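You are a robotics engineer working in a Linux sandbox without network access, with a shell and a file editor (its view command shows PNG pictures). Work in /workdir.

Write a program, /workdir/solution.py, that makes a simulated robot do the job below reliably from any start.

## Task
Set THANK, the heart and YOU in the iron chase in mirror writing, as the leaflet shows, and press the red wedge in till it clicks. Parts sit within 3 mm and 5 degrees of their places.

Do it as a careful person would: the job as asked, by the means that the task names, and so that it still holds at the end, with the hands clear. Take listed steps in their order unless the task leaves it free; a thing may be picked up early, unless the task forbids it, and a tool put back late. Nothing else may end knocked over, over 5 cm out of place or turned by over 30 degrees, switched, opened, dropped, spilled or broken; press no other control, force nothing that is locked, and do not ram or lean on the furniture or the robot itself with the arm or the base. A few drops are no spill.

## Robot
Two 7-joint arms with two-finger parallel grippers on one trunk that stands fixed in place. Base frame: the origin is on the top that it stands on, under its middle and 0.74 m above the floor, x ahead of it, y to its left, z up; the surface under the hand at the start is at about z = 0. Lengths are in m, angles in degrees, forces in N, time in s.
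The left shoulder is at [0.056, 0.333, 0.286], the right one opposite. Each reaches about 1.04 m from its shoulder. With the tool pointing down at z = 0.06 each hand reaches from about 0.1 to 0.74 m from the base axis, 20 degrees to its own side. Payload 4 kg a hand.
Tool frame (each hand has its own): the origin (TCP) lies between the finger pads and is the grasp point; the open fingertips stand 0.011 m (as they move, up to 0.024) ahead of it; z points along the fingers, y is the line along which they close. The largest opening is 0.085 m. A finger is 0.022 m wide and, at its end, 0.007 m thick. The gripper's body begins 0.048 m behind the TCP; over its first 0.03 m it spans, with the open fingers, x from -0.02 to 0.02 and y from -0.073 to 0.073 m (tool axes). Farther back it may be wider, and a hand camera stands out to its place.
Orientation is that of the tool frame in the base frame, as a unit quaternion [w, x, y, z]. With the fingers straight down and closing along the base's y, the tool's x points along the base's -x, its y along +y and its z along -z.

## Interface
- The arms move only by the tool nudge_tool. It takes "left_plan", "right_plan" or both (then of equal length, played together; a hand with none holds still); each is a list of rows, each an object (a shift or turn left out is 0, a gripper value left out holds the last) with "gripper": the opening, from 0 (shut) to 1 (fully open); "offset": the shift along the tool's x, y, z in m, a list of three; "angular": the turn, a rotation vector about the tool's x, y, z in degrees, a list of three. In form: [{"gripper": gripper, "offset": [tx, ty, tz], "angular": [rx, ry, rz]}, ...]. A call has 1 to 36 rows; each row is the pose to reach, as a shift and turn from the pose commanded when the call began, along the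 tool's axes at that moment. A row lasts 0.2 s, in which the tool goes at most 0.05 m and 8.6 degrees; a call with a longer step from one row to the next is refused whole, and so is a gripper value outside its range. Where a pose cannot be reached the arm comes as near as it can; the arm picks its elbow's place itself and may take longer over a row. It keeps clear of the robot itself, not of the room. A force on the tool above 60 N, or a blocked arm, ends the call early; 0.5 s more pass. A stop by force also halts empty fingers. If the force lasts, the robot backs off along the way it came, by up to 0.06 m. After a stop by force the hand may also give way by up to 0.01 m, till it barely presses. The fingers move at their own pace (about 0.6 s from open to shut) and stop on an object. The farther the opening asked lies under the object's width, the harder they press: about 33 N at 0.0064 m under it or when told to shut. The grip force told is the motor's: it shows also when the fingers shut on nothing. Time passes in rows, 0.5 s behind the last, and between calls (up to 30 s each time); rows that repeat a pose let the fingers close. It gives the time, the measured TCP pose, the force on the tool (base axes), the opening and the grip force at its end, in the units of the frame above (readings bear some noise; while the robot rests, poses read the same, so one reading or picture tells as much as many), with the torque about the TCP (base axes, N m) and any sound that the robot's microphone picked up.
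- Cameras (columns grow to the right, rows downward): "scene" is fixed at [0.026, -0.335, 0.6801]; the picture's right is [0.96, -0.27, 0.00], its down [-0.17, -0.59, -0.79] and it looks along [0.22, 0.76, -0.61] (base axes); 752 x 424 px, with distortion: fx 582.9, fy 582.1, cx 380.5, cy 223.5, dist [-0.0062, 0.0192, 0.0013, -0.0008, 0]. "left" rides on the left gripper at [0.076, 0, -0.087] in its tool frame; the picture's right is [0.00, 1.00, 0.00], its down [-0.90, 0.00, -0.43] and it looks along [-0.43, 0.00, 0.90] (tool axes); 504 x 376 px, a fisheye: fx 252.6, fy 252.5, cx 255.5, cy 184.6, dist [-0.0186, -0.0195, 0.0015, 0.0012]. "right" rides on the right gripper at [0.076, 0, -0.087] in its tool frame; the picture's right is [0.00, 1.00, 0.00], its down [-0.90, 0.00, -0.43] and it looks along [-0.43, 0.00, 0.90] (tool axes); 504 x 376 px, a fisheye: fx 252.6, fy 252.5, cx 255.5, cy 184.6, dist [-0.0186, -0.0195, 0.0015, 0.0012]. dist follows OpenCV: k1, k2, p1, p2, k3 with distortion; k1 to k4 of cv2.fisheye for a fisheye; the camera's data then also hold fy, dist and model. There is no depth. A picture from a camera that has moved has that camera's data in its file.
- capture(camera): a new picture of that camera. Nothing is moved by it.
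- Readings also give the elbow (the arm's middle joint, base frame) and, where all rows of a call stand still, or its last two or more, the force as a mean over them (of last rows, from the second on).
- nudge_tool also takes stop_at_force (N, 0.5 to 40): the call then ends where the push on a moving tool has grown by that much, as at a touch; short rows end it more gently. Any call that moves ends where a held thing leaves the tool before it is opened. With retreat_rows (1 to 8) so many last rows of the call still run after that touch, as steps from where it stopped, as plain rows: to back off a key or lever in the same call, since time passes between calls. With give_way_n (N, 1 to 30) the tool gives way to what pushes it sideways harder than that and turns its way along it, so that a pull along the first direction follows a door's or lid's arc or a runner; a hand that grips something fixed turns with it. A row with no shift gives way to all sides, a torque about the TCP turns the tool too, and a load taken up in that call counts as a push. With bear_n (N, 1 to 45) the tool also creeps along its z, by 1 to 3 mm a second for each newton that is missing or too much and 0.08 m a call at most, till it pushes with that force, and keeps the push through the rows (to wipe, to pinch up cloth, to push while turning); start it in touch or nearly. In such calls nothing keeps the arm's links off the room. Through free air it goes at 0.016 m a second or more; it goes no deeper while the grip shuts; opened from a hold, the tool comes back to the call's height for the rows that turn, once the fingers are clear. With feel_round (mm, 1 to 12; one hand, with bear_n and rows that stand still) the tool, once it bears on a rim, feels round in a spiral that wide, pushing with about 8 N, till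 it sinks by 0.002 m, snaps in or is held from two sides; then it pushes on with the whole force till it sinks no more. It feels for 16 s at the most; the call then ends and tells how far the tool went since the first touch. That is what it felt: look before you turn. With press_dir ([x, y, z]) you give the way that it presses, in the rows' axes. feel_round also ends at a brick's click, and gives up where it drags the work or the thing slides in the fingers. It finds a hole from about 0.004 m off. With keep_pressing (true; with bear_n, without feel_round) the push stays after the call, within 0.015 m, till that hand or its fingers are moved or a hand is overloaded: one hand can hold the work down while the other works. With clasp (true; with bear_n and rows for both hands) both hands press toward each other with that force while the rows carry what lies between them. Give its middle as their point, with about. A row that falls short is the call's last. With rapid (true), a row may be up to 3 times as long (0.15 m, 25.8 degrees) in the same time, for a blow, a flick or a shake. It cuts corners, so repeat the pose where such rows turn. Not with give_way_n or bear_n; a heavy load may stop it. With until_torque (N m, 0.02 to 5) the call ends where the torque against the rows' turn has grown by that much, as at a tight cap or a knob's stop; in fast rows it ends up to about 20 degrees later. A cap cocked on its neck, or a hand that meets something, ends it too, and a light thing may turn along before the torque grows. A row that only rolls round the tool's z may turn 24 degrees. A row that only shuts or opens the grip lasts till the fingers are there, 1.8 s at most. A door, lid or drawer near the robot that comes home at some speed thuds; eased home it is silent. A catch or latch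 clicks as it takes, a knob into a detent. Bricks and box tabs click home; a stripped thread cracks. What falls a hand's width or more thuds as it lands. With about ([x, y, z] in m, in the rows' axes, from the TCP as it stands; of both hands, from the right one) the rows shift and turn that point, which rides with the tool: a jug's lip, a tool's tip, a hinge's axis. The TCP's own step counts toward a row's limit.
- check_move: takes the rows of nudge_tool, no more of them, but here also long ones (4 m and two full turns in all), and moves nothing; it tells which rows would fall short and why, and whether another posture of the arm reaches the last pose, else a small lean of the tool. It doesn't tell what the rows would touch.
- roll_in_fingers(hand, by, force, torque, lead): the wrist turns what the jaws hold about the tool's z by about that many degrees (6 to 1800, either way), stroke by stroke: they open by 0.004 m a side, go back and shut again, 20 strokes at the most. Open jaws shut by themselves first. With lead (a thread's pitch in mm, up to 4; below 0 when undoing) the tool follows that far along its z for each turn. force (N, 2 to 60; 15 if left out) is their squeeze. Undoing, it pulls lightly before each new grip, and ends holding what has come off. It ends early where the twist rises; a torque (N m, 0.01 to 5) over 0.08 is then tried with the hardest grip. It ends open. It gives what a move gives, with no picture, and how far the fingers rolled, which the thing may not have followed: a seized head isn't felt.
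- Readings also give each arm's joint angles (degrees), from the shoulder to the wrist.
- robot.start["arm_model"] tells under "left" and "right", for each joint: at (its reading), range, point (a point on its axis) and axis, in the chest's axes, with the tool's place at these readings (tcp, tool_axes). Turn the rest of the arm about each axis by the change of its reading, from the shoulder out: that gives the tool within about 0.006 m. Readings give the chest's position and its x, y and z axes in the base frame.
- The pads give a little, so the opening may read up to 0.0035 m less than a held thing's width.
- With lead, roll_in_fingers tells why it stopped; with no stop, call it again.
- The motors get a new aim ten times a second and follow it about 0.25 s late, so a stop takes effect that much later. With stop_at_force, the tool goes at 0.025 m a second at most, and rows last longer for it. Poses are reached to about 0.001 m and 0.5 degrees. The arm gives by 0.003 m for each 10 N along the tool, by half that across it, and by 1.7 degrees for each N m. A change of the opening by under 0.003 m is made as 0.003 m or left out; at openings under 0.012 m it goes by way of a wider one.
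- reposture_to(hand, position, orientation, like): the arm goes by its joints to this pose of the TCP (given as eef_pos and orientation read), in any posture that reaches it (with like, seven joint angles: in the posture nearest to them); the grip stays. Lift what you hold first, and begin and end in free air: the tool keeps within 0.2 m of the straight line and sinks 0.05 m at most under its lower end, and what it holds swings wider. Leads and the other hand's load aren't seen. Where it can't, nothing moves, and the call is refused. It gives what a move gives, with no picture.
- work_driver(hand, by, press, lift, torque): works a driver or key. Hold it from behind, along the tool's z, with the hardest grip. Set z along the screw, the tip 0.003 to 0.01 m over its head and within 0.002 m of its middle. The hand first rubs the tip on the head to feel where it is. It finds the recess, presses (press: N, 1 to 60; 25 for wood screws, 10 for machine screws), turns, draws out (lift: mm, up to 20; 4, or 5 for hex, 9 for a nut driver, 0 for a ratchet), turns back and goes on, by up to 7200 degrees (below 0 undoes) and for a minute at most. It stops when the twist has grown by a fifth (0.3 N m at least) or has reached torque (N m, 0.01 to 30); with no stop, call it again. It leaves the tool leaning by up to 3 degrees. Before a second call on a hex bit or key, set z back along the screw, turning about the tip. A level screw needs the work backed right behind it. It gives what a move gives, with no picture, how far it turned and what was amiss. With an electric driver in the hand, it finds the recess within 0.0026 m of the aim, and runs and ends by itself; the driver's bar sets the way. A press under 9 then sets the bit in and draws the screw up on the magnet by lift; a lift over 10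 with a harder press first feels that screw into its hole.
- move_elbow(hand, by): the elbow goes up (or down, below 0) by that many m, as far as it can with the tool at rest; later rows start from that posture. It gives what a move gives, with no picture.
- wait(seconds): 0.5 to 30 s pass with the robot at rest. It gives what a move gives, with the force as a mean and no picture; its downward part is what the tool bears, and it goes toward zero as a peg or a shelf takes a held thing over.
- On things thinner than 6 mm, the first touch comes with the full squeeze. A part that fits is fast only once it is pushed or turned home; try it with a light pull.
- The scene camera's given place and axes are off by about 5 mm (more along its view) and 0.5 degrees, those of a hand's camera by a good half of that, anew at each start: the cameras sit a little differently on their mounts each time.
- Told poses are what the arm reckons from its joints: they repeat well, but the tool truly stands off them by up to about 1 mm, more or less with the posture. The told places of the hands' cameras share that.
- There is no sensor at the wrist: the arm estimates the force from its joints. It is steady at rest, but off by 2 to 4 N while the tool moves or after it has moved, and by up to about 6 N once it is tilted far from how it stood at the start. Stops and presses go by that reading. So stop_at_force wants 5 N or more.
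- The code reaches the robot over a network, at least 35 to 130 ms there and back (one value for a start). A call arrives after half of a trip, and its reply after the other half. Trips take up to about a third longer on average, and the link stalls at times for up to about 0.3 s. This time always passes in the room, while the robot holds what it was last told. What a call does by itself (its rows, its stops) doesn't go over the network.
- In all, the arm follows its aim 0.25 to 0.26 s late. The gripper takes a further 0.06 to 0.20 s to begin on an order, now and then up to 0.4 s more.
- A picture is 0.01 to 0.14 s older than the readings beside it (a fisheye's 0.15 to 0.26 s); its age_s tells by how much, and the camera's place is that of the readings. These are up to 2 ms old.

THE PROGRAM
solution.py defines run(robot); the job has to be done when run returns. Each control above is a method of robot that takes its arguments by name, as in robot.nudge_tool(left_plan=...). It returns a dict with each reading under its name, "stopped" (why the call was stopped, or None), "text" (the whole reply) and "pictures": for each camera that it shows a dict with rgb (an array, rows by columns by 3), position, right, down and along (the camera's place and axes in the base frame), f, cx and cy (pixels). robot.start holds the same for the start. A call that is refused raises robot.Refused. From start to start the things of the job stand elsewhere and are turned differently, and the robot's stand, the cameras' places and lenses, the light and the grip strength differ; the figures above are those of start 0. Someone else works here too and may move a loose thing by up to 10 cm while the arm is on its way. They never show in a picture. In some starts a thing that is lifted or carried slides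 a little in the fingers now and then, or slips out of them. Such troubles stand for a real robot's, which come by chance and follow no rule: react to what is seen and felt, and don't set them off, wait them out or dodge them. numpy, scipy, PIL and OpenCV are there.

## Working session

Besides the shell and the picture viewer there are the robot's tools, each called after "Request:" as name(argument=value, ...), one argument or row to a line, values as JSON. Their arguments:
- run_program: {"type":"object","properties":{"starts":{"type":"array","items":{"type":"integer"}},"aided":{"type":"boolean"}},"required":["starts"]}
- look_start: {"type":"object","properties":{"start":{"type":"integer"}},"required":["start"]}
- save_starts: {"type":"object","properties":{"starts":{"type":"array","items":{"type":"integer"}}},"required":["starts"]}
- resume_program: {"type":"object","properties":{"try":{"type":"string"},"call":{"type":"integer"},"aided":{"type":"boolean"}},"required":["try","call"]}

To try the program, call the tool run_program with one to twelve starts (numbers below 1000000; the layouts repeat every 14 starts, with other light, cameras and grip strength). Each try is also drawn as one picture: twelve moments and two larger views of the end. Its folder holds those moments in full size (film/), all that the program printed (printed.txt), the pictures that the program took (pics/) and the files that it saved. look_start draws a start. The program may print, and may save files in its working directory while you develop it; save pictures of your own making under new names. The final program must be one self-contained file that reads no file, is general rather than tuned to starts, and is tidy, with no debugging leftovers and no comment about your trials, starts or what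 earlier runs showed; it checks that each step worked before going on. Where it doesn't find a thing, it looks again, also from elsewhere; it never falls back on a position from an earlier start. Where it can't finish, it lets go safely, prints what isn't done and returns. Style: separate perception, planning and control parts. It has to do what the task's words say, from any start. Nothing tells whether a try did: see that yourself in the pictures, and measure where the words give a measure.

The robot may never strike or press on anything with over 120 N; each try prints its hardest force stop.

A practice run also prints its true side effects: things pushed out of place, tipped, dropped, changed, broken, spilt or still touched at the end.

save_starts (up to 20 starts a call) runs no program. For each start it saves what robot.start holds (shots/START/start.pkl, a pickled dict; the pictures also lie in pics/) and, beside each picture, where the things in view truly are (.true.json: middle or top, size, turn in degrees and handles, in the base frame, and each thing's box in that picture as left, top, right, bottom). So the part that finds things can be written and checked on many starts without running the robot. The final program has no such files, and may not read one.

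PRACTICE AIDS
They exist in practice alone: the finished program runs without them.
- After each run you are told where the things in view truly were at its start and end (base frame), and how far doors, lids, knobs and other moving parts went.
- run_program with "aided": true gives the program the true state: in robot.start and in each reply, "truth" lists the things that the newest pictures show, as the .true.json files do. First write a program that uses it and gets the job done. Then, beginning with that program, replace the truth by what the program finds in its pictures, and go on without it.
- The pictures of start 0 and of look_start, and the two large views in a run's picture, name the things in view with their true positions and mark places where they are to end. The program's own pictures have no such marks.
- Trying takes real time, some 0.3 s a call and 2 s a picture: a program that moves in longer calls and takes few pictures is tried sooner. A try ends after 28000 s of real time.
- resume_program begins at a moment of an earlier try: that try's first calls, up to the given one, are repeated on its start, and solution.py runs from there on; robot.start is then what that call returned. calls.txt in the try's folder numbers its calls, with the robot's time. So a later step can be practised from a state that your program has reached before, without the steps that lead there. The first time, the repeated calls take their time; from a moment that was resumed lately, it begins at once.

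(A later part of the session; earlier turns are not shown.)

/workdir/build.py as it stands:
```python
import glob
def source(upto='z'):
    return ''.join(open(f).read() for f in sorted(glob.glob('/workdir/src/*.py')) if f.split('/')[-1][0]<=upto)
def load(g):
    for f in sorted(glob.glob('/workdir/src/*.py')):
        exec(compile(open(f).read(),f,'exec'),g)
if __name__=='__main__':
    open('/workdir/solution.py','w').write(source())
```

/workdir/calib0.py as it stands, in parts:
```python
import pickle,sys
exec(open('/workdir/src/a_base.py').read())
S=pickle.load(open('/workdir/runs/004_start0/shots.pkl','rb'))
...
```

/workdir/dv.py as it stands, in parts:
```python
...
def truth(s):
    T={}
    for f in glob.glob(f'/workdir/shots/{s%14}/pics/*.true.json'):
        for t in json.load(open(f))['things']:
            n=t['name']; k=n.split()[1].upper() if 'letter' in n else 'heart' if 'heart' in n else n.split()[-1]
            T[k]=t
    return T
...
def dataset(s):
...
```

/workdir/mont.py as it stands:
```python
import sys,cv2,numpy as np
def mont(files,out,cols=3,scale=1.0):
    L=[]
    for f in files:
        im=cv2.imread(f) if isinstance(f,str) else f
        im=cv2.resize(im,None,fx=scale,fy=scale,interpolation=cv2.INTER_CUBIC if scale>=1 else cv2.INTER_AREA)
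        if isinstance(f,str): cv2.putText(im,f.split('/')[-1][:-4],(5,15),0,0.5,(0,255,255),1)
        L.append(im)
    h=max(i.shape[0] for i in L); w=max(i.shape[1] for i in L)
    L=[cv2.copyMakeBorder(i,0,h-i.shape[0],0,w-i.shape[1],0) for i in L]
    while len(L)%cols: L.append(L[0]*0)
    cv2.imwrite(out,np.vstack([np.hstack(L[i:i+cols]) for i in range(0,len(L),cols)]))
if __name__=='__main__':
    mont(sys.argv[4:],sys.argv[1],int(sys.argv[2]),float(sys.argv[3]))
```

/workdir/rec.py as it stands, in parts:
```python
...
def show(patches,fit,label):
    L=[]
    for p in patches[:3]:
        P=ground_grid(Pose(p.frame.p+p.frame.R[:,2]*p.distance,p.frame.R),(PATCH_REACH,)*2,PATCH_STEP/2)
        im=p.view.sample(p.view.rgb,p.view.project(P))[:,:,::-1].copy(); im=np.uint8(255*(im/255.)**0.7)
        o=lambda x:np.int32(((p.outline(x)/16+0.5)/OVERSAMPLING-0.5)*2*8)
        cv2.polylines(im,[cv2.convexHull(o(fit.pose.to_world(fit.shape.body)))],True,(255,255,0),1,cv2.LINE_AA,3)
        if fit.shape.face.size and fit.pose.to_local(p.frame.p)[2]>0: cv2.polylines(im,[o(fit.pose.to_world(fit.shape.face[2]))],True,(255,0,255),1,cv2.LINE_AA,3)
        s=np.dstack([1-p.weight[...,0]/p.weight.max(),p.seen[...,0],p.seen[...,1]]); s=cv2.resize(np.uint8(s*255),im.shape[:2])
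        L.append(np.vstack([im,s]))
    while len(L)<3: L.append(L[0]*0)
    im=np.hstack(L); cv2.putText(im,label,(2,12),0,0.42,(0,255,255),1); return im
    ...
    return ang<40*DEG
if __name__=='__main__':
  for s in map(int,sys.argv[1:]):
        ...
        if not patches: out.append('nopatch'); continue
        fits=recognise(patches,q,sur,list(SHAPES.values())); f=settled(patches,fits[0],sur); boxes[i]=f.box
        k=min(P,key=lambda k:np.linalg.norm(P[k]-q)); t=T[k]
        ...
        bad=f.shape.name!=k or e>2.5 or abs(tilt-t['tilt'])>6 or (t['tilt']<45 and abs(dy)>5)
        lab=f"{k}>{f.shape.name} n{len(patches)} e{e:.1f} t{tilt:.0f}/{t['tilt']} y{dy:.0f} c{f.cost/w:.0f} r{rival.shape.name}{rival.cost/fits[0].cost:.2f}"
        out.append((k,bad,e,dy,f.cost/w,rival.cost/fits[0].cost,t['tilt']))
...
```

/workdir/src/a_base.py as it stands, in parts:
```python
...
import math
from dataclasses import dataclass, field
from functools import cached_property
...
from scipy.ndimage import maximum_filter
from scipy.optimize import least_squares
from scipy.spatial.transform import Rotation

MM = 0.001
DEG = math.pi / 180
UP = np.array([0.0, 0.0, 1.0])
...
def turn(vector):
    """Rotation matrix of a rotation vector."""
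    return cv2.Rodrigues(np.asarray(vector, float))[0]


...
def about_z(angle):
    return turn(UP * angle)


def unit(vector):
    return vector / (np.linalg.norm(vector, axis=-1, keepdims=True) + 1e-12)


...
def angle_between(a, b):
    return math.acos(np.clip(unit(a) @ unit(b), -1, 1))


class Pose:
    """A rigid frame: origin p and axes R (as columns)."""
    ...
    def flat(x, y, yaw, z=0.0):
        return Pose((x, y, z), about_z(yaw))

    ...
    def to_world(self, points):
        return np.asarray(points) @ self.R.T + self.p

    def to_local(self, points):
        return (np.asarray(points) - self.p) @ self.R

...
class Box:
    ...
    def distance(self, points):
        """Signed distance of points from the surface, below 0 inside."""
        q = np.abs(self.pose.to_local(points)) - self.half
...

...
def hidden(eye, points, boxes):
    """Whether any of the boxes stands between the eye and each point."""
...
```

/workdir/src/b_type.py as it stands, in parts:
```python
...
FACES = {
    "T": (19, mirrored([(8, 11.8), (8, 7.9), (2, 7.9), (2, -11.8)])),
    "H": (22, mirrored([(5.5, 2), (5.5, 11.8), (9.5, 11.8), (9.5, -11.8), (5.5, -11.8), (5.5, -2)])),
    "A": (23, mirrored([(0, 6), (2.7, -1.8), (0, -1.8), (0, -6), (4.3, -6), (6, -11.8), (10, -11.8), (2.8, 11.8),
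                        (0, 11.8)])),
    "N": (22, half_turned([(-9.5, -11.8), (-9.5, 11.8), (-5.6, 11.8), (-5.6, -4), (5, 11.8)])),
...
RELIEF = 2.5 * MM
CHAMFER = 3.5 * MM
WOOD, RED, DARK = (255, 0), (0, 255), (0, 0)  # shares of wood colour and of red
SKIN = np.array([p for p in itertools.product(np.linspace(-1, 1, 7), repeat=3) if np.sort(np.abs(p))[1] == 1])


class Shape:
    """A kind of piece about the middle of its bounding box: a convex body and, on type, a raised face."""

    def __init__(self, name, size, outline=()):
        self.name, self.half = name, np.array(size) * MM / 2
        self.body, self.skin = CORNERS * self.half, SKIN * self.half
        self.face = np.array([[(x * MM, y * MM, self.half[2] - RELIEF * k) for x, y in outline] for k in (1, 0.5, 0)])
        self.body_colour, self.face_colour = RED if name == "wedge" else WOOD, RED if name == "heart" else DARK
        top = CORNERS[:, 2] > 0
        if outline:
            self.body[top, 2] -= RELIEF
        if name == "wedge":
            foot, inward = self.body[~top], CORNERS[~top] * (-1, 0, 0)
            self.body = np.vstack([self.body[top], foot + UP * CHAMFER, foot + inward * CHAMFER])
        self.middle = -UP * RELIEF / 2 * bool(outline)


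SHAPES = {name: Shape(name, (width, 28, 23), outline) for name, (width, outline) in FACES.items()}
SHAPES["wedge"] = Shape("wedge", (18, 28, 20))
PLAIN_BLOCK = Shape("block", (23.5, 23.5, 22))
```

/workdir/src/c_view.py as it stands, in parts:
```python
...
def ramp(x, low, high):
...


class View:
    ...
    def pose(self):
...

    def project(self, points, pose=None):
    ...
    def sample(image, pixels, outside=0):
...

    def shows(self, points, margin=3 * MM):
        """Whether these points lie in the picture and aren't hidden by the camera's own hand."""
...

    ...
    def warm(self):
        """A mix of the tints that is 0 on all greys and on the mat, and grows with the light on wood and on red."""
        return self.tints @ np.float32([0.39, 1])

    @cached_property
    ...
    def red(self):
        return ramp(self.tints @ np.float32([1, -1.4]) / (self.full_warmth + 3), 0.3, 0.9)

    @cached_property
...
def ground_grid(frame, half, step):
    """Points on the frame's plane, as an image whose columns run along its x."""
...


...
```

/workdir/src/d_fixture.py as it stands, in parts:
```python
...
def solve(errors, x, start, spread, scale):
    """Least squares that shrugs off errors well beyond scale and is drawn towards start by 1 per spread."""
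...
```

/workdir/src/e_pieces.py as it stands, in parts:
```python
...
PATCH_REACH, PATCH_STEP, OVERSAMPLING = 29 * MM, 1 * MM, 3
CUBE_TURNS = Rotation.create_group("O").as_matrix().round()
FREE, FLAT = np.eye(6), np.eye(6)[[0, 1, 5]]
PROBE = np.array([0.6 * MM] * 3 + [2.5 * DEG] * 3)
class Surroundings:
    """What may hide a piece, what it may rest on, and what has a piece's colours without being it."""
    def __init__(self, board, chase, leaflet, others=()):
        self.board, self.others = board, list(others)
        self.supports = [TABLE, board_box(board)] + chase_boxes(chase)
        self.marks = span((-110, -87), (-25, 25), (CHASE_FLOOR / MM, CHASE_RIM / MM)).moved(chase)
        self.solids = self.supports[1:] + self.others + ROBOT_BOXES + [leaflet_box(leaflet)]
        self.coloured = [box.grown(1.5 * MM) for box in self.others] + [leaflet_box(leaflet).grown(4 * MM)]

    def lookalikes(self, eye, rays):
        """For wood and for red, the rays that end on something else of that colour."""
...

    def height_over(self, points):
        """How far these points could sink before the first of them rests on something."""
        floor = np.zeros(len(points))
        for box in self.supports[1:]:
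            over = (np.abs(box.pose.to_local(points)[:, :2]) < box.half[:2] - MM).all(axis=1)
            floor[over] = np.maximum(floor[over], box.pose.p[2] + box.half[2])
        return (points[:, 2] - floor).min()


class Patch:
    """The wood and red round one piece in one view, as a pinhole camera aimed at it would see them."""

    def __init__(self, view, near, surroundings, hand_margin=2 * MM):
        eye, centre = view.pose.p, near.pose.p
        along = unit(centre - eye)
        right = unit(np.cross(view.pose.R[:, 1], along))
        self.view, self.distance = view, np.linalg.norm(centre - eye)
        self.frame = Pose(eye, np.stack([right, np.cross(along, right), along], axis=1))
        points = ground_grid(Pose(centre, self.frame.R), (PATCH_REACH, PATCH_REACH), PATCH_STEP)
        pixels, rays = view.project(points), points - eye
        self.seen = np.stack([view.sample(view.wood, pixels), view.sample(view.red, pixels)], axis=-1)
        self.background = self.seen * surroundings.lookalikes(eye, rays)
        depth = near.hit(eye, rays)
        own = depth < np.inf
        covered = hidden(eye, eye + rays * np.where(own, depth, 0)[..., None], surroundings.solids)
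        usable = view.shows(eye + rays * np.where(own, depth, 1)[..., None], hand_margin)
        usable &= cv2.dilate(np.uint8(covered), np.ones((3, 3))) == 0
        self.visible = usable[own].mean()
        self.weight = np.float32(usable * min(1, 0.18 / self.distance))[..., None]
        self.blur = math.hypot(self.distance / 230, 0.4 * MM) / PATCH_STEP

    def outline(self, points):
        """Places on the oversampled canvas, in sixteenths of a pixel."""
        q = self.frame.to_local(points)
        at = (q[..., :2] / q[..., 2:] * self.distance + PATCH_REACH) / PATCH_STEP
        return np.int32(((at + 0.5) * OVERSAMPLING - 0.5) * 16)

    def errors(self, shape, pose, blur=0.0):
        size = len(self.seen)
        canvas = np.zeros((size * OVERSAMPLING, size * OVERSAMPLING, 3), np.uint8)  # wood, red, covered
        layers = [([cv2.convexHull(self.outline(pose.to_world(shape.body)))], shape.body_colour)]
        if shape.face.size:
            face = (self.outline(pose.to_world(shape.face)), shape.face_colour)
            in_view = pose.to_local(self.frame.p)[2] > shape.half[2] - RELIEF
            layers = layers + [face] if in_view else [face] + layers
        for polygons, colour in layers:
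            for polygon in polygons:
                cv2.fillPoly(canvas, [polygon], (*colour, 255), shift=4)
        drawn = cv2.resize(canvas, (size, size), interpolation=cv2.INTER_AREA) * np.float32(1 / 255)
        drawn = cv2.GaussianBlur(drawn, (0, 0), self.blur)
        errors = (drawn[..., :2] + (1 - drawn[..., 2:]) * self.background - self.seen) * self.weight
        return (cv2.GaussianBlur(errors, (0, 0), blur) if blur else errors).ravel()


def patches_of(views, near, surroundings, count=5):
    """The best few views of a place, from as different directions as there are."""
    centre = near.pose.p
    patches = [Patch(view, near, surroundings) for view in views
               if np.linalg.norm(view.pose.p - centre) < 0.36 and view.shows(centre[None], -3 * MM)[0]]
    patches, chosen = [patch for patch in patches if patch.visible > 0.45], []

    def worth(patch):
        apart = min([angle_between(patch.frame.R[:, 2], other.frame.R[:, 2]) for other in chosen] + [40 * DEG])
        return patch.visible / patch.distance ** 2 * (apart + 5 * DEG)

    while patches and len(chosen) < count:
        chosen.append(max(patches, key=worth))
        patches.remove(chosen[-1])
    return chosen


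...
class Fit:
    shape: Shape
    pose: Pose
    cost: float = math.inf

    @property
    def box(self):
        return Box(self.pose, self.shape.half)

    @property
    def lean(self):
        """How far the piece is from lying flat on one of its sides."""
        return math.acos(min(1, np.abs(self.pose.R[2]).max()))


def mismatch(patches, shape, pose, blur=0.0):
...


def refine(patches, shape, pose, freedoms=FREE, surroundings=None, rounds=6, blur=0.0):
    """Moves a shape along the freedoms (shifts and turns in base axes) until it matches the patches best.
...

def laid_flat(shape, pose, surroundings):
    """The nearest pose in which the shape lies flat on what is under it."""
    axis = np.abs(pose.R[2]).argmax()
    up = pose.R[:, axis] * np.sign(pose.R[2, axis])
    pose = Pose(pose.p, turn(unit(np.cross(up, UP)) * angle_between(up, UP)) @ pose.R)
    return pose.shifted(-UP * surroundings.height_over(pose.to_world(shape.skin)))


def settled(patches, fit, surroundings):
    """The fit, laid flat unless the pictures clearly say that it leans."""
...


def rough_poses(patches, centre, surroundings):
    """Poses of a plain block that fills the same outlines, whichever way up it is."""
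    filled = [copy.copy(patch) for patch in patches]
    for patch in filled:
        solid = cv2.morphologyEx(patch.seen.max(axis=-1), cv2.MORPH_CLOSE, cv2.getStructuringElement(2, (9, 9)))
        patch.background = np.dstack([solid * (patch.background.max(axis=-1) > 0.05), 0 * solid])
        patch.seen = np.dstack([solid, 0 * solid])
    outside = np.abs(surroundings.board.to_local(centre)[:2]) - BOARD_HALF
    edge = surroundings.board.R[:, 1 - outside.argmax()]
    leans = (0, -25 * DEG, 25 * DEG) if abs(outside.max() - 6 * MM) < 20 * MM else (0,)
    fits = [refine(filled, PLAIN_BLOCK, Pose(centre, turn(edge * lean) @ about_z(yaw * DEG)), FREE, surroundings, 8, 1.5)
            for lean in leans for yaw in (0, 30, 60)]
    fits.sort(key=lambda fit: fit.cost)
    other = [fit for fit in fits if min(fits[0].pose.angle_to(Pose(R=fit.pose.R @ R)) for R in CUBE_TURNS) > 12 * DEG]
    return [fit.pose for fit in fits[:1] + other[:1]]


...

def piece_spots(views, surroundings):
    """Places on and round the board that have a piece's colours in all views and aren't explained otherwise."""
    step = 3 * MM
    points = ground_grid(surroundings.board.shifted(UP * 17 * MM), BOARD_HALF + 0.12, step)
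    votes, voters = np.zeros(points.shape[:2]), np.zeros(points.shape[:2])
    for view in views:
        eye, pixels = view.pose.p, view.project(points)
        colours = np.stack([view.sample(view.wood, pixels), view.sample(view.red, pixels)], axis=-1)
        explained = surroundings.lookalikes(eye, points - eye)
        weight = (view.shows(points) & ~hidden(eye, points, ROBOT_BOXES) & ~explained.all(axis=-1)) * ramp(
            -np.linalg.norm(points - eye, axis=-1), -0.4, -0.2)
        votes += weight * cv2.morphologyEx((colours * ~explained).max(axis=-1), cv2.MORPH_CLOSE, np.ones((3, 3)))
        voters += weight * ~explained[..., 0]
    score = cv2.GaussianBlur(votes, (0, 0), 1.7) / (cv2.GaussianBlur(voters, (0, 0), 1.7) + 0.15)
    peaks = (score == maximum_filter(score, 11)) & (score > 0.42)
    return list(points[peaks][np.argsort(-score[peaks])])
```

View /workdir/v/a.png

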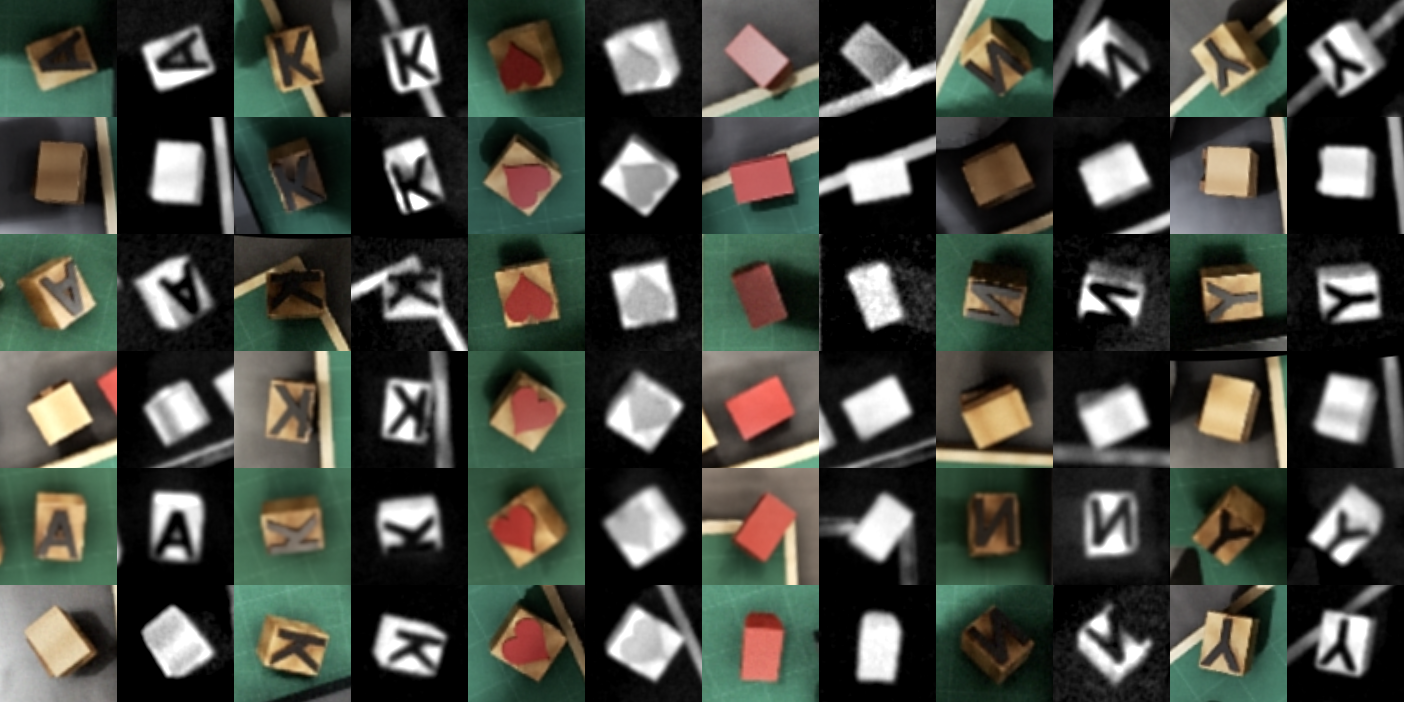

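```bash
cd /workdir && python3 - <<'E'
import re
p='src/b_type.py'; s=open(p).read()
i=s.index('WOOD, RED, DARK')
s=s[:i]+'''SKIN = np.array([p for p in itertools.product(np.linspace(-1, 1, 7), repeat=3) if np.sort(np.abs(p))[1] == 1])


class Shape:
    """A kind of piece about the middle of its bounding box: a convex body and, on type, a raised face."""

    def __init__(self, name, size, outline=()):
        self.name, self.half = name, np.array(size) * MM / 2
        self.skin = SKIN * self.half
        self.face = np.array([[(x * MM, y * MM, self.half[2] - RELIEF * k) for x, y in outline] for k in (1, 0.5, 0)])
        self.middle = -UP * RELIEF / 2 * bool(outline)
        self.body = CORNERS * (self.half + self.middle) + self.middle
        if name == "wedge":
            low = CORNERS[:, 2] < 0
            foot, inward = self.body[low], CORNERS[low] * (-1, 0, 0)
            self.body = np.vstack([self.body[~low], foot + UP * CHAMFER, foot + inward * CHAMFER])
        ends = self.body.min(axis=0), self.body.max(axis=0)
        self.sides = [(axis, sign, end[axis], np.isclose(self.body[:, axis], end[axis]))
                      for axis in range(3) for sign, end in zip((-1, 1), ends)]
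        self.redness = np.float32({"wedge": (1, 1, 1, 1), "heart": (0, 0, 0, 1)}.get(name, (0, 0, 0, 0)))


SHAPES = {name: Shape(name, (width, 28, 23), outline) for name, (width, outline) in FACES.items()}
SHAPES["wedge"] = Shape("wedge", (18, 28, 20))
PLAIN_BLOCK = Shape("block", (23.5, 23.5, 22))
'''
open(p,'w').write(s)

p='src/e_pieces.py'; s=open(p).read()
i=s.index('class Patch:'); j=s.index('def patches_of')
s=s[:i]+'''class Patch:
    """What one view shows round one piece, as a pinhole camera aimed at it would see that. Its three layers tell
    how warm each place is, whether it has a piece's colour and whether it is red."""

    def __init__(self, view, near, surroundings, hand_margin=2 * MM):
        eye, centre = view.pose.p, near.pose.p
        along = unit(centre - eye)
        right = unit(np.cross(view.pose.R[:, 1], along))
        self.view, self.distance = view, np.linalg.norm(centre - eye)
        self.frame = Pose(eye, np.stack([right, np.cross(along, right), along], axis=1))
        points = ground_grid(Pose(centre, self.frame.R), (PATCH_REACH, PATCH_REACH), PATCH_STEP)
        pixels, rays = view.project(points), points - eye
        depth = near.hit(eye, rays)
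        own = depth < np.inf
        covered = hidden(eye, eye + rays * np.where(own, depth, 0)[..., None], surroundings.solids)
        usable = view.shows(eye + rays * np.where(own, depth, 1)[..., None], hand_margin)
        usable &= cv2.dilate(np.uint8(covered), np.ones((3, 3))) == 0
        self.visible = usable[own].mean()
        self.weight = np.float32(usable * min(1, 0.18 / self.distance)).reshape(-1, 1)
        self.blur = math.hypot(self.distance / 200, 0.4 * MM) / PATCH_STEP
        warm, wood, red = (view.sample(image, pixels) for image in (view.warm, view.wood, view.red))
        lookalike = surroundings.lookalikes(eye, rays)
        sure = warm[own & usable & (wood + red > 0.7)]
        self.scale = max(np.percentile(sure, 75), 8) if len(sure) > 40 else 30
        self.seen = np.dstack([warm / self.scale, wood + red, red]).reshape(-1, 3)
        self.background = self.seen * np.dstack([lookalike.any(axis=-1)] * 2 + [lookalike[..., 1]]).reshape(-1, 3)

    def outline(self, points):
        """Places on the oversampled canvas, in sixteenths of a pixel."""
        q = self.frame.to_local(points)
        at = (q[..., :2] / q[..., 2:] * self.distance + PATCH_REACH) / PATCH_STEP
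        return np.int32(((at + 0.5) * OVERSAMPLING - 0.5) * 16)

    def draw(self, shape, pose):
        """How much of each pixel is filled by the sides across x, y and z and by the raised face or the chamfers."""
        canvas = np.zeros((PATCH_SIZE * OVERSAMPLING, PATCH_SIZE * OVERSAMPLING, 4), np.uint8)
        eye, body = pose.to_local(self.frame.p), self.outline(pose.to_world(shape.body))
        sides = [(cv2.convexHull(body[corners]), axis) for axis, sign, place, corners in shape.sides
                 if sign * (eye[axis] - place) > 0]
        extra = self.outline(pose.to_world(shape.face)) if shape.face.size else [cv2.convexHull(body)]
        extra = [(polygon, 3) for polygon in extra]
        for polygon, layer in sides + extra if shape.face.size and eye[2] > shape.half[2] - RELIEF else extra + sides:
            cv2.fillPoly(canvas, [polygon], LAYERS[layer], shift=4)
        drawn = cv2.resize(canvas, (PATCH_SIZE, PATCH_SIZE), interpolation=cv2.INTER_AREA) * np.float32(1 / 255)
        return cv2.GaussianBlur(drawn, (0, 0), self.blur).reshape(-1, 4)

    def errors(self, shape, pose, blur=0.0):
        """Drawn minus seen. Each side is given the light that suits it best; a black face has no warmth."""
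        drawn = self.draw(shape, pose)
        errors = (1 - drawn @ np.ones((4, 1), np.float32)) * self.background - self.seen
        lit = drawn[:, :3 + int(shape.redness[3])]
        weighted = (lit * self.weight).T
        light = np.linalg.solve(weighted @ lit + 3 * np.eye(len(weighted)), 3 * 0.8 - weighted @ errors[:, 0])
        errors[:, 0] += lit @ np.float32(np.clip(light, 0.25, 1.6))
        errors[:, 1] += drawn @ np.float32([1, 1, 1, shape.redness[3]])
        errors[:, 1] += (1 - shape.redness[3]) * drawn[:, 3] * np.minimum(self.seen[:, 1], 0.6)
        errors[:, 2] += drawn @ shape.redness
        errors *= self.weight * LAYER_WEIGHTS
        return (cv2.GaussianBlur(errors.reshape(PATCH_SIZE, -1, 3), (0, 0), blur) if blur else errors).ravel()


'''+s[j:]
s=s.replace("CUBE_TURNS =","PATCH_SIZE = 2 * round(PATCH_REACH / PATCH_STEP) + 1\nLAYERS, LAYER_WEIGHTS = (255 * np.eye(4)).tolist(), np.float32([1, 0.5, 0.5])\nCUBE_TURNS =",1)
i=s.index('    for patch in filled:'); j=s.index('    outside = ')
s=s[:i]+'''    for patch in filled:
        solid = cv2.morphologyEx(patch.seen.reshape(PATCH_SIZE, -1, 3), cv2.MORPH_CLOSE, DISC).reshape(-1, 3)
        patch.seen = solid * np.float32([1, 1, 0])
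        patch.background = patch.seen * (patch.background[:, 1:2] != 0)
'''+s[j:]
s=s.replace("FREE, FLAT =","DISC = cv2.getStructuringElement(cv2.MORPH_ELLIPSE, (9, 9))\nFREE, FLAT =",1)
open(p,'w').write(s)
p='rec.py'; s=open(p).read()
s=s.replace("s=np.dstack([1-p.weight[...,0]/p.weight.max(),p.seen[...,0],p.seen[...,1]]); s=cv2.resize(np.uint8(s*255),im.shape[:2])","e=p.errors(fit.shape,fit.pose).reshape(PATCH_SIZE,-1,3); s=cv2.resize(np.uint8(np.clip(128+e[:,:,::-1]*200,0,255)),im.shape[:2])")
s=s.replace("cv2.convexHull(o(fit.pose.to_world(fit.shape.body)))","cv2.convexHull(o(fit.pose.to_world(fit.shape.body)))")
open(p,'w').write(s)
E
export OMP_NUM_THREADS=1 OPENBLAS_NUM_THREADS=1; (python3 rec.py 14 15 16 > v/o1.txt &  python3 rec.py 17 21 23 > v/o2.txt; wait); cat v/o1.txt v/o2.txt
```

```text
14 low wedge>wedge n3 e1.0 t17/21 y-2 c66 rwedge1.02
14 good upright 10 e 1.3 yaw 0.9 cost [34. 65.] ratio [1.48 1.59 1.69 2.08] 31
15 low wedge>wedge n3 e1.1 t0/0 y-2 c32 rwedge1.01
15 BAD A>K n4 e2.0 t90/90 y-80 c12 rU1.02
15 low Y>Y n4 e1.5 t90/90 y1 c20 rH1.00
15 BAD N>K n3 e2.0 t90/90 y-26 c31 rU1.01
15 BAD H>T n5 e1.0 t31/0 y2 c149 rU1.04
15 good upright 8 e 2.3 yaw 1.6 cost [35. 68.] ratio [1.01 1.89 2.05 2.2 ] 33
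16 BAD O>T n2 e1.8 t90/90 y-41 c26 rH1.18
16 low wedge>wedge n4 e0.8 t0/0 y1 c44 rwedge1.20
16 good upright 11 e 0.9 yaw 1.0 cost [32. 89.] ratio [1.2  1.41 1.72 2.42] 27
17 BAD H>K n3 e2.8 t102/90 y-0 c24 rY1.01
17 low wedge>wedge n4 e1.2 t0/0 y-1 c155 rwedge1.06
17 BAD U>U n2 e2.8 t0/0 y1 c195 rO1.21
17 BAD wedge>N n1 e151.6 t29/0 y62 c1072 rE1.00
17 good upright 10 e 2.0 yaw 1.1 cost [ 46. 155.] ratio [1.06 1.51 1.65 1.73] 28
21 BAD N>K n2 e0.6 t180/90 y0 c17 rK1.00
21 BAD Y>H n2 e0.6 t90/90 y-100 c19 rN1.00
21 low wedge>wedge n3 e1.2 t90/90 y31 c35 rwedge1.00
21 BAD A>H n3 e0.7 t90/90 y1 c48 rN1.02
21 BAD E>T n3 e1.9 t11/0 y0 c95 rS1.01
21 BAD O>U n2 e0.7 t0/0 y-4 c96 rU1.11
21 good upright 5 e 0.7 yaw 1.1 cost [41. 46.] ratio [2.01 2.38 2.51 2.62] 29
23 BAD wedge>wedge n2 e19.6 t84/0 y-84 c602 rwedge1.00
23 BAD H>A n4 e1.0 t180/90 y2 c59 rA1.00
23 low N>N n5 e0.8 t0/0 y-0 c84 rH1.17
23 good upright 10 e 1.1 yaw 1.8 cost [ 59. 104.] ratio [1.17 1.3  1.33 1.45] 28
```

View /workdir/v/rec21.png

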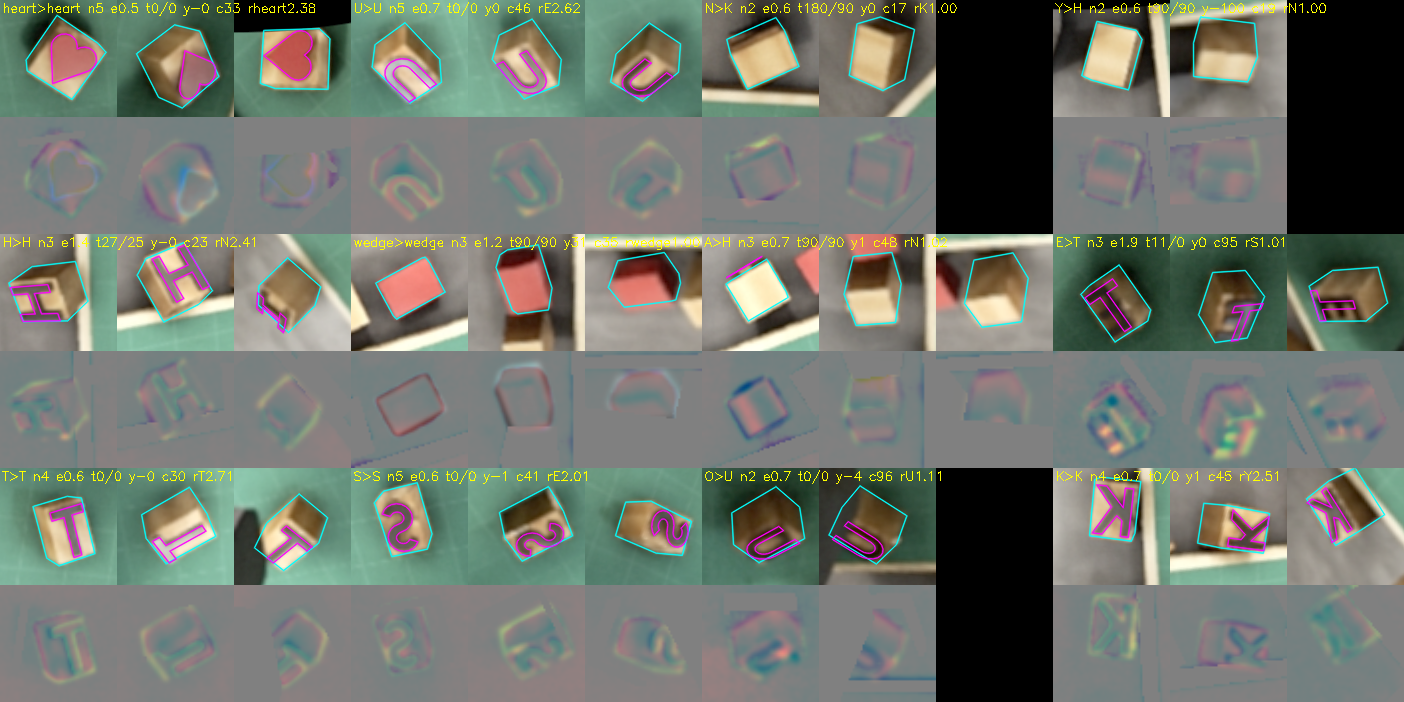

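View /workdir/v/rec17.png

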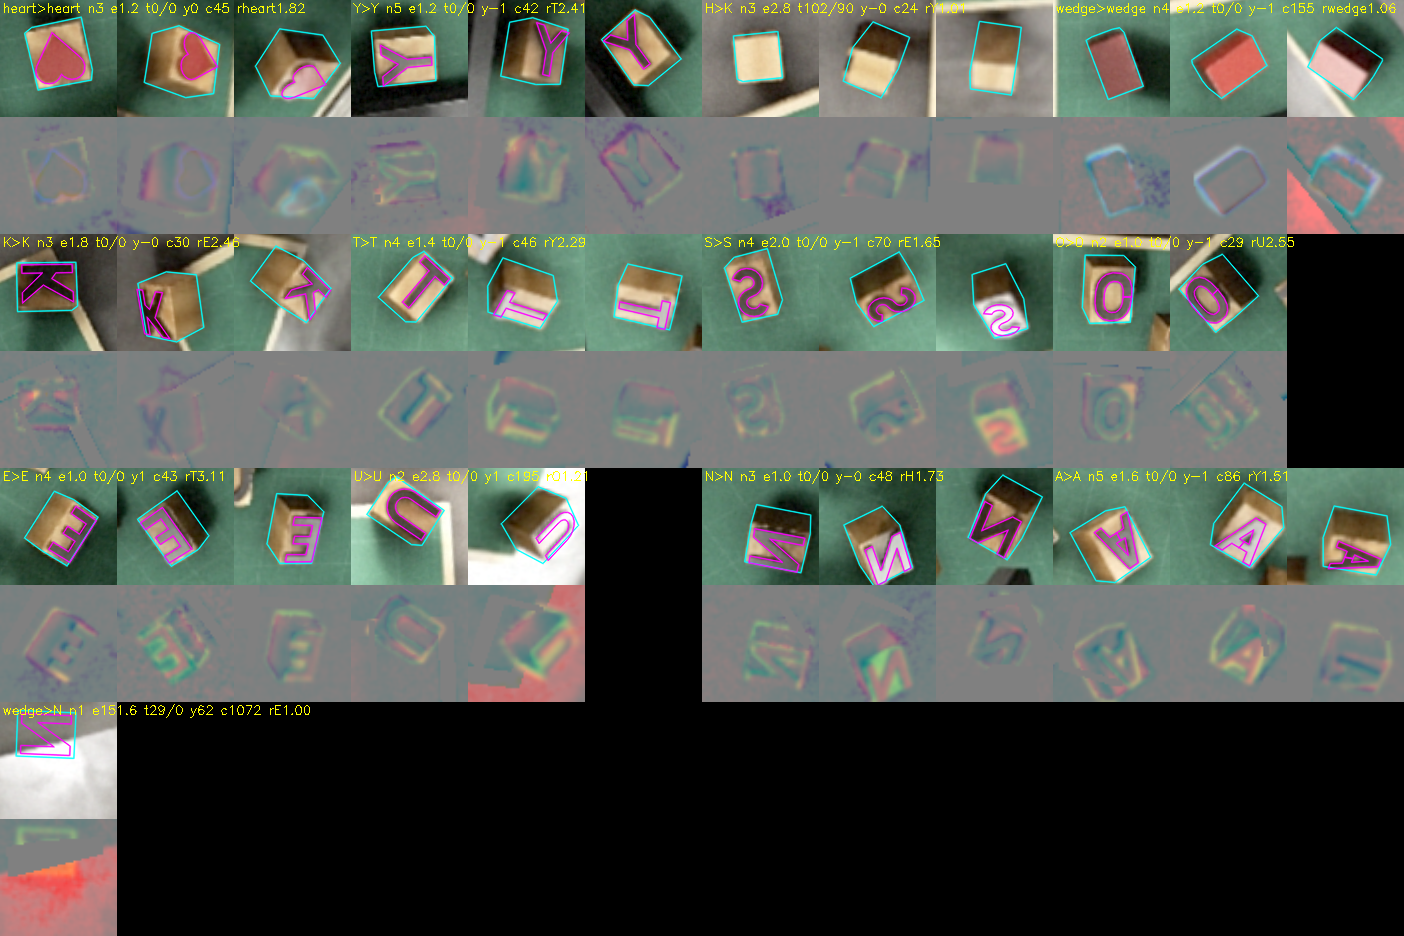

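```bash
cd /workdir && cat > crop.py <<'E'
from dv import *
def crops(V,q,n=4,reach=0.029):
    vs=sorted([v for v in V if v.shows(q[None])[0]],key=lambda v:np.linalg.norm(v.pose.p-q)); ims=[]
    for v in vs[:n]:
        eye=v.pose.p; along=unit(q-eye); right=unit(np.cross(v.pose.R[:,1],along)); R=np.stack([right,np.cross(along,right),along],1)
        P=ground_grid(Pose(q,R),(reach,reach),reach/58); px=v.project(P)
        im=v.sample(v.rgb,px)[:,:,::-1]; im=np.uint8(255*(im/255.)**0.7); w=v.sample(v.warm,px); w=np.uint8(np.clip(w/np.percentile(w,97),0,1)*255)
        c=np.uint8(255*np.dstack([0*w,v.sample(v.wood,px),v.sample(v.red,px)]))
        im=np.hstack([im,np.dstack([w]*3),c]); cv2.putText(im,f'{v.tag} {np.linalg.norm(q-eye):.2f}',(2,12),0,0.4,(0,255,255),1); ims.append(im)
    while len(ims)<n: ims.append(ims[0]*0)
    return ims
if __name__=='__main__':
    ims=[]
    for a in sys.argv[1:]:
        s,k=a.split(':'); V,b,c,l=dataset(int(s)); ims+=crops([v for v in V[3:] if v.tag[0]=='S'],np.array(truth(int(s))[k]['centre']))
    mont(ims,'v/a.png',4)
E
python3 crop.py 21:E 21:O 15:H 23:wedge 23:N 17:U
```

```text
(no output)
```

View /workdir/v/a.png

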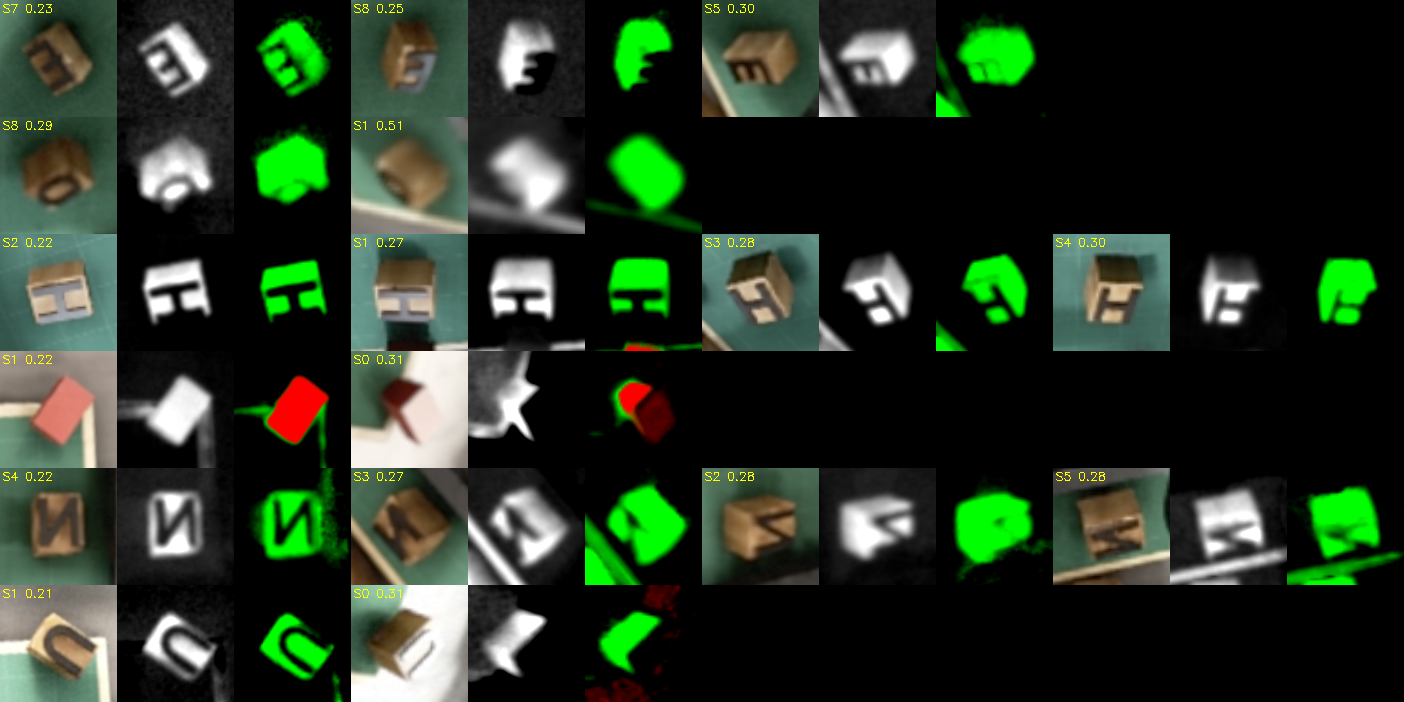

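```bash
cd /workdir && python3 - <<'E'
p='src/c_view.py'; s=open(p).read()
s=s.replace('''        return self.tints @ np.float32([0.39, 1])
''','''        return np.maximum(self.tints @ np.float32([0.39, 1]), 0) * (1 - self.burnt)

    @cached_property
    def burnt(self):
        """Where glare or over-exposure has left no colour."""
        return ramp(cv2.GaussianBlur(self.rgb.min(axis=-1).astype(np.float32), (0, 0), 1), 185, 215)
''')
s=s.replace("0.3, 0.9)\n","0.3, 0.9) * (1 - self.burnt)\n")
open(p,'w').write(s)
p='src/e_pieces.py'; s=open(p).read()
s=s.replace("self.weight = np.float32(usable * min(1, 0.18 / self.distance)).reshape(-1, 1)","self.weight = np.float32(usable * (1 - view.sample(view.burnt, pixels)) * min(1, 0.18 / self.distance))\n        self.weight = self.weight.reshape(-1, 1)")
s=s.replace('''        return (points[:, 2] - floor).min()
''','''        return (points[:, 2] - floor).min()

    def levels(self, point):
        """The heights at which a piece near this point could lie flat."""
        board, chase = (np.max(np.abs(frame.to_local(point)[:2]) - half)
                        for frame, half in ((self.board, BOARD_HALF), (self.chase, CHASE_HALF)))
        return [level for level, possible in ((0, board > 0), (BOARD_TOP, board < 8 * MM and chase > 0),
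                                              (CHASE_RIM, chase < 8 * MM), (CHASE_FLOOR, chase < 0)) if possible]

    def props(self, point):
        """The directions of the edges near this point against which a piece could lean."""
        edges = []
        for frame, half in ((self.board, BOARD_HALF), (self.chase, CHASE_HALF)):
            outside = np.abs(frame.to_local(point)[:2]) - half
            if -(12 * MM if frame is self.board else 1) < outside.max() < 24 * MM:
                edges.append(frame.R[:, 1 - outside.argmax()])
        return edges + [unit(np.cross(UP, box.pose.p - point)) for box in self.others if box.distance(point) < 20 * MM]
''')
s=s.replace("self.board, self.others = board, list(others)","self.board, self.chase, self.others = board, chase, list(others)")
i=s.index('def laid_flat'); j=s.index('def piece_spots')
s=s[:i]+'''def laid_flat(shape, pose, level):
    """The nearest pose in which the shape lies flat at that level."""
    axis = np.abs(pose.R[2]).argmax()
    up = pose.R[:, axis] * np.sign(pose.R[2, axis])
    return Pose((*pose.p[:2], level + shape.half[axis]), turn(unit(np.cross(up, UP)) * angle_between(up, UP)) @ pose.R)


def fitted(patches, shape, pose, level, surroundings, **options):
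    """A fit that lies flat at the level or, with none, leans as it likes."""
    if level is None:
        return refine(patches, shape, pose, FREE, surroundings, **options)
    return replace(refine(patches, shape, laid_flat(shape, pose, level), FLAT, **options), level=level)


def rough_fits(patches, centre, surroundings):
    """Fits of a plain block that fills the same outlines: one for each level and, near an edge, leaning ones."""
    filled = [copy.copy(patch) for patch in patches]
    for patch in filled:
        solid = cv2.morphologyEx(patch.seen.reshape(PATCH_SIZE, -1, 3), cv2.MORPH_CLOSE, DISC).reshape(-1, 3)
        patch.seen = solid * np.float32([1, 1, 0])
        patch.background = patch.seen * (patch.background[:, 1:2] != 0)

    def best(tip, level):
        return min((fitted(filled, PLAIN_BLOCK, Pose(centre, turn(tip) @ about_z(yaw * DEG)), level, surroundings,
                           rounds=8, blur=1.5) for yaw in (0, 30, 60)), key=lambda fit: fit.cost)

    leaning = [best(edge * lean * DEG, None) for edge in surroundings.props(centre) for lean in (-25, 25)]
    return [best(0 * UP, level) for level in surroundings.levels(centre)] + leaning


def recognise(patches, centre, surroundings, shapes):
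    """Fits of the likeliest shapes in their likeliest positions, the best first."""

    def best_round(fit, turns, count):
        middle, guesses = fit.pose * Pose(fit.shape.middle), []
        for shape, R in itertools.product(shapes, turns):
            pose = middle * Pose(R=R) * Pose(-shape.middle)
            guesses.append((shape, pose if fit.level is None else laid_flat(shape, pose, fit.level)))
        guesses.sort(key=lambda guess: np.square(mismatch(patches, *guess, 1.5)).sum())
        return [fitted(patches, *guess, fit.level, surroundings) for guess in guesses[:count]]

    fits, roughs = [], rough_fits(patches, centre, surroundings)
    for rough in roughs:
        if rough.cost < 1.8 * min(other.cost for other in roughs):
            between = [about_z(yaw * DEG) for yaw in range(0, 360, 18) if yaw % 90 and rough.level is not None]
            fits += best_round(rough, list(CUBE_TURNS) + between, 5)
    best = min(fits, key=lambda fit: fit.doubt)
    fits += best_round(best, [R for R in CUBE_TURNS if R[2, 2] == 1], 6)
    for normal in np.vstack([np.eye(3)[:2], -np.eye(3)]):
        fits += best_round(best, [R for R in CUBE_TURNS if R[:, 2] @ normal == 1], 1)
    return sorted(fits, key=lambda fit: fit.doubt)


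'''+s[j:]
s=s.replace('''    cost: float = math.inf

''','''    cost: float = math.inf
    level: float = None  # the height of what it lies flat on; None for a piece that leans

    @property
    def doubt(self):
        """The cost, raised for a leaning piece, which has more ways to match by chance."""
        return self.cost * (1 if self.level is not None else 1.2 if self.lean > 9 * DEG else 1.6)

''')
open(p,'w').write(s)
p='src/a_base.py'; s=open(p).read()
s=s.replace("import dataclass, field","import dataclass, field, replace").replace("from scipy.optimize import least_squares\n","")
open(p,'w').write(s)
p='rec.py'; s=open(p).read()
s=s.replace("f=settled(patches,fits[0],sur)","f=fits[0]").replace("rival.cost/fits[0].cost","rival.doubt/fits[0].doubt")
open(p,'w').write(s)
E
export OMP_NUM_THREADS=1 OPENBLAS_NUM_THREADS=1; (python3 rec.py 14 15 16 18 19 20 22 > v/o1.txt &  python3 rec.py 17 21 23 24 25 26 27 > v/o2.txt; wait); cat v/o1.txt v/o2.txt
```

```text
14 low wedge>wedge n3 e1.3 t16/21 y-2 c47 rwedge1.02
14 good upright 10 e 1.3 yaw 1.3 cost [28. 50.] ratio [1.68 1.7  1.92 2.31] 27
15 BAD A>H n4 e1.6 t90/90 y-122 c11 rK1.22
15 BAD Y>H n4 e1.5 t90/90 y-179 c17 rY1.00
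15 BAD N>H n3 e2.9 t180/90 y53 c29 rN1.00
15 good upright 9 e 2.3 yaw 1.5 cost [29. 51.] ratio [1.51 1.87 2.08 2.4 ] 25
16 low O>O n2 e1.4 t90/90 y-22 c24 rU1.00
16 good upright 11 e 0.9 yaw 1.7 cost [27. 40.] ratio [1.78 1.9  1.98 2.25] 19
18 BAD H>K n2 e2.0 t90/90 y-90 c19 rK1.00
18 low K>K n1 e0.6 t0/0 y-0 c40 rS1.10
18 BAD K>E n1 e14.2 t90/0 y1 c19 rE1.01
18 good upright 9 e 0.8 yaw 1.5 cost [31. 89.] ratio [1.1  1.46 1.52 1.6 ] 13
19 BAD U>H n2 e2.0 t180/90 y56 c15 rN1.00
19 good upright 11 e 1.4 yaw 1.7 cost [33. 51.] ratio [1.32 1.45 1.62 2.45] 18
20 low wedge>wedge n2 e1.0 t0/0 y0 c51 rwedge1.18
20 BAD K>U n4 e1.3 t90/90 y-38 c11 rO1.00
20 BAD U>E n2 e1.3 t0/0 y-4 c99 rE1.03
20 good upright 10 e 1.2 yaw 1.4 cost [34. 51.] ratio [1.18 1.74 1.85 1.88] 23
22 BAD H>K n3 e1.0 t180/90 y42 c20 rK1.01
22 low O>O n2 e1.1 t0/0 y-2 c165 rU1.07
22 low N>N n3 e0.7 t0/0 y-2 c99 rH1.21
22 low K>K n2 e1.1 t0/0 y1 c148 rK1.17
22 good upright 10 e 1.1 yaw 3.0 cost [ 61. 165.] ratio [1.07 1.17 1.21 1.27] 17
17 BAD H>Y n3 e2.4 t90/90 y89 c23 rY1.00
17 BAD U>U n2 e2.9 t0/0 y2 c38 rO2.09
17 good upright 10 e 2.1 yaw 1.0 cost [43. 69.] ratio [1.44 1.51 1.7  1.84] 21
21 BAD N>K n2 e0.7 t180/90 y0 c17 rK1.00
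21 BAD Y>A n2 e0.6 t90/90 y118 c18 rH1.08
21 BAD H>T n3 e6.8 t90/25 y75 c116 rT1.01
21 low wedge>wedge n3 e0.7 t90/90 y-11 c34 rwedge1.05
21 BAD A>heart n3 e0.5 t90/90 y177 c45 rA1.00
21 low O>O n2 e0.8 t0/0 y-1 c83 rU1.08
21 good upright 7 e 0.8 yaw 1.1 cost [35. 83.] ratio [1.08 1.52 2.16 2.51] 19
23 low wedge>wedge n2 e1.0 t0/0 y1 c77 rwedge1.04
23 BAD H>A n4 e1.0 t180/90 y3 c59 rA1.00
23 low N>N n5 e0.8 t0/0 y-0 c83 rH1.19
23 good upright 11 e 1.2 yaw 1.7 cost [ 56. 102.] ratio [1.04 1.19 1.36 1.41] 17
24 low Y>Y n3 e0.9 t27/24 y-0 c22 rY1.17
24 BAD U>T n2 e1.7 t90/90 y56 c20 rT1.01
24 good upright 10 e 1.1 yaw 1.5 cost [34. 59.] ratio [1.25 1.38 1.82 2.06] 20
25 good upright 10 e 0.8 yaw 1.0 cost [28. 67.] ratio [1.83 1.99 2.14 2.46] 24
26 BAD A>H n3 e1.5 t180/90 y175 c27 rN1.00
26 good upright 11 e 1.5 yaw 0.8 cost [25. 57.] ratio [1.43 1.56 1.66 1.76] 18
27 good upright 11 e 1.1 yaw 2.3 cost [32. 94.] ratio [1.29 1.62 1.98 2.02] 19
```

```bash
cd /workdir && cat > t.py <<'E'
from dv import *
for s in range(14):
    T=truth(s); print(s,[(k,t['tilt'],[round(x*1000) for x in t['centre']],round(t['yaw'])) for k,t in T.items() if k in SHAPES and t['tilt']])
V,b,c,l=dataset(21); T=truth(21); SV=[v for v in V[3:] if v.tag[0]=='S']
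spots=piece_spots(SV,Surroundings(b,c,l)); q=min(spots,key=lambda q:np.linalg.norm(q-T['H']['centre']))
sur=Surroundings(b,c,l,[Box(Pose(x),[0.012]*3) for x in spots if x is not q]); P=patches_of(SV,Box(Pose(q),[0.017]*3),sur)
print(q*1000,sur.levels(q),sur.props(q))
for f in rough_fits(P,q,sur): print(f.cost,f.level,f.lean/DEG,f.pose.p*1000,f.pose.yaw/DEG)
E
python3 t.py
```

```text
0 [('H', 31, [144, 192, 17], 111), ('wedge', 21, [142, 136, 15], 114)]
1 [('A', 90, [136, -9, 12], 122), ('N', 90, [129, 335, 11], -51), ('Y', 90, [133, 281, 14], -100)]
2 [('O', 90, [135, 474, 10], -158)]
3 [('H', 90, [127, 147, 14], -106)]
4 [('H', 90, [262, -42, 11], 90), ('N', 22, [145, 571, 17], -131)]
5 [('U', 90, [130, 197, 10], 102)]
6 [('K', 90, [135, 382, 11], 38)]
7 [('H', 25, [141, 173, 16], 105), ('A', 90, [129, 58, 14], -81), ('N', 90, [211, 535, 11], 120), ('Y', 90, [134, 298, 11], -118), ('wedge', 90, [131, 97, 9], 11)]
8 [('H', 90, [130, 123, 11], 176), ('A', 18, [140, 8, 16], 43)]
9 [('H', 90, [130, 348, 11], -11)]
10 [('Y', 24, [390, 619, 18], -150), ('U', 90, [295, -35, 10], -56)]
11 [('A', 25, [144, 184, 16], -92), ('N', 25, [348, 623, 16], -177)]
12 [('A', 90, [127, 83, 12], -146)]
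13 [('N', 20, [180, 623, 17], -135)]
[146.74 173.    17.  ] [0] [array([ 0., -1.,  0.])]
113.47156587532231 0 0.0 [139.89 173.06  11.  ] 12.472948253545649
110.75607486452313 None 51.943492647392674 [140.91 172.38  17.21] 71.87901333798456
104.8727139469497 None 47.50994365076926 [141.32 173.19  16.98] 73.85541042710504
```

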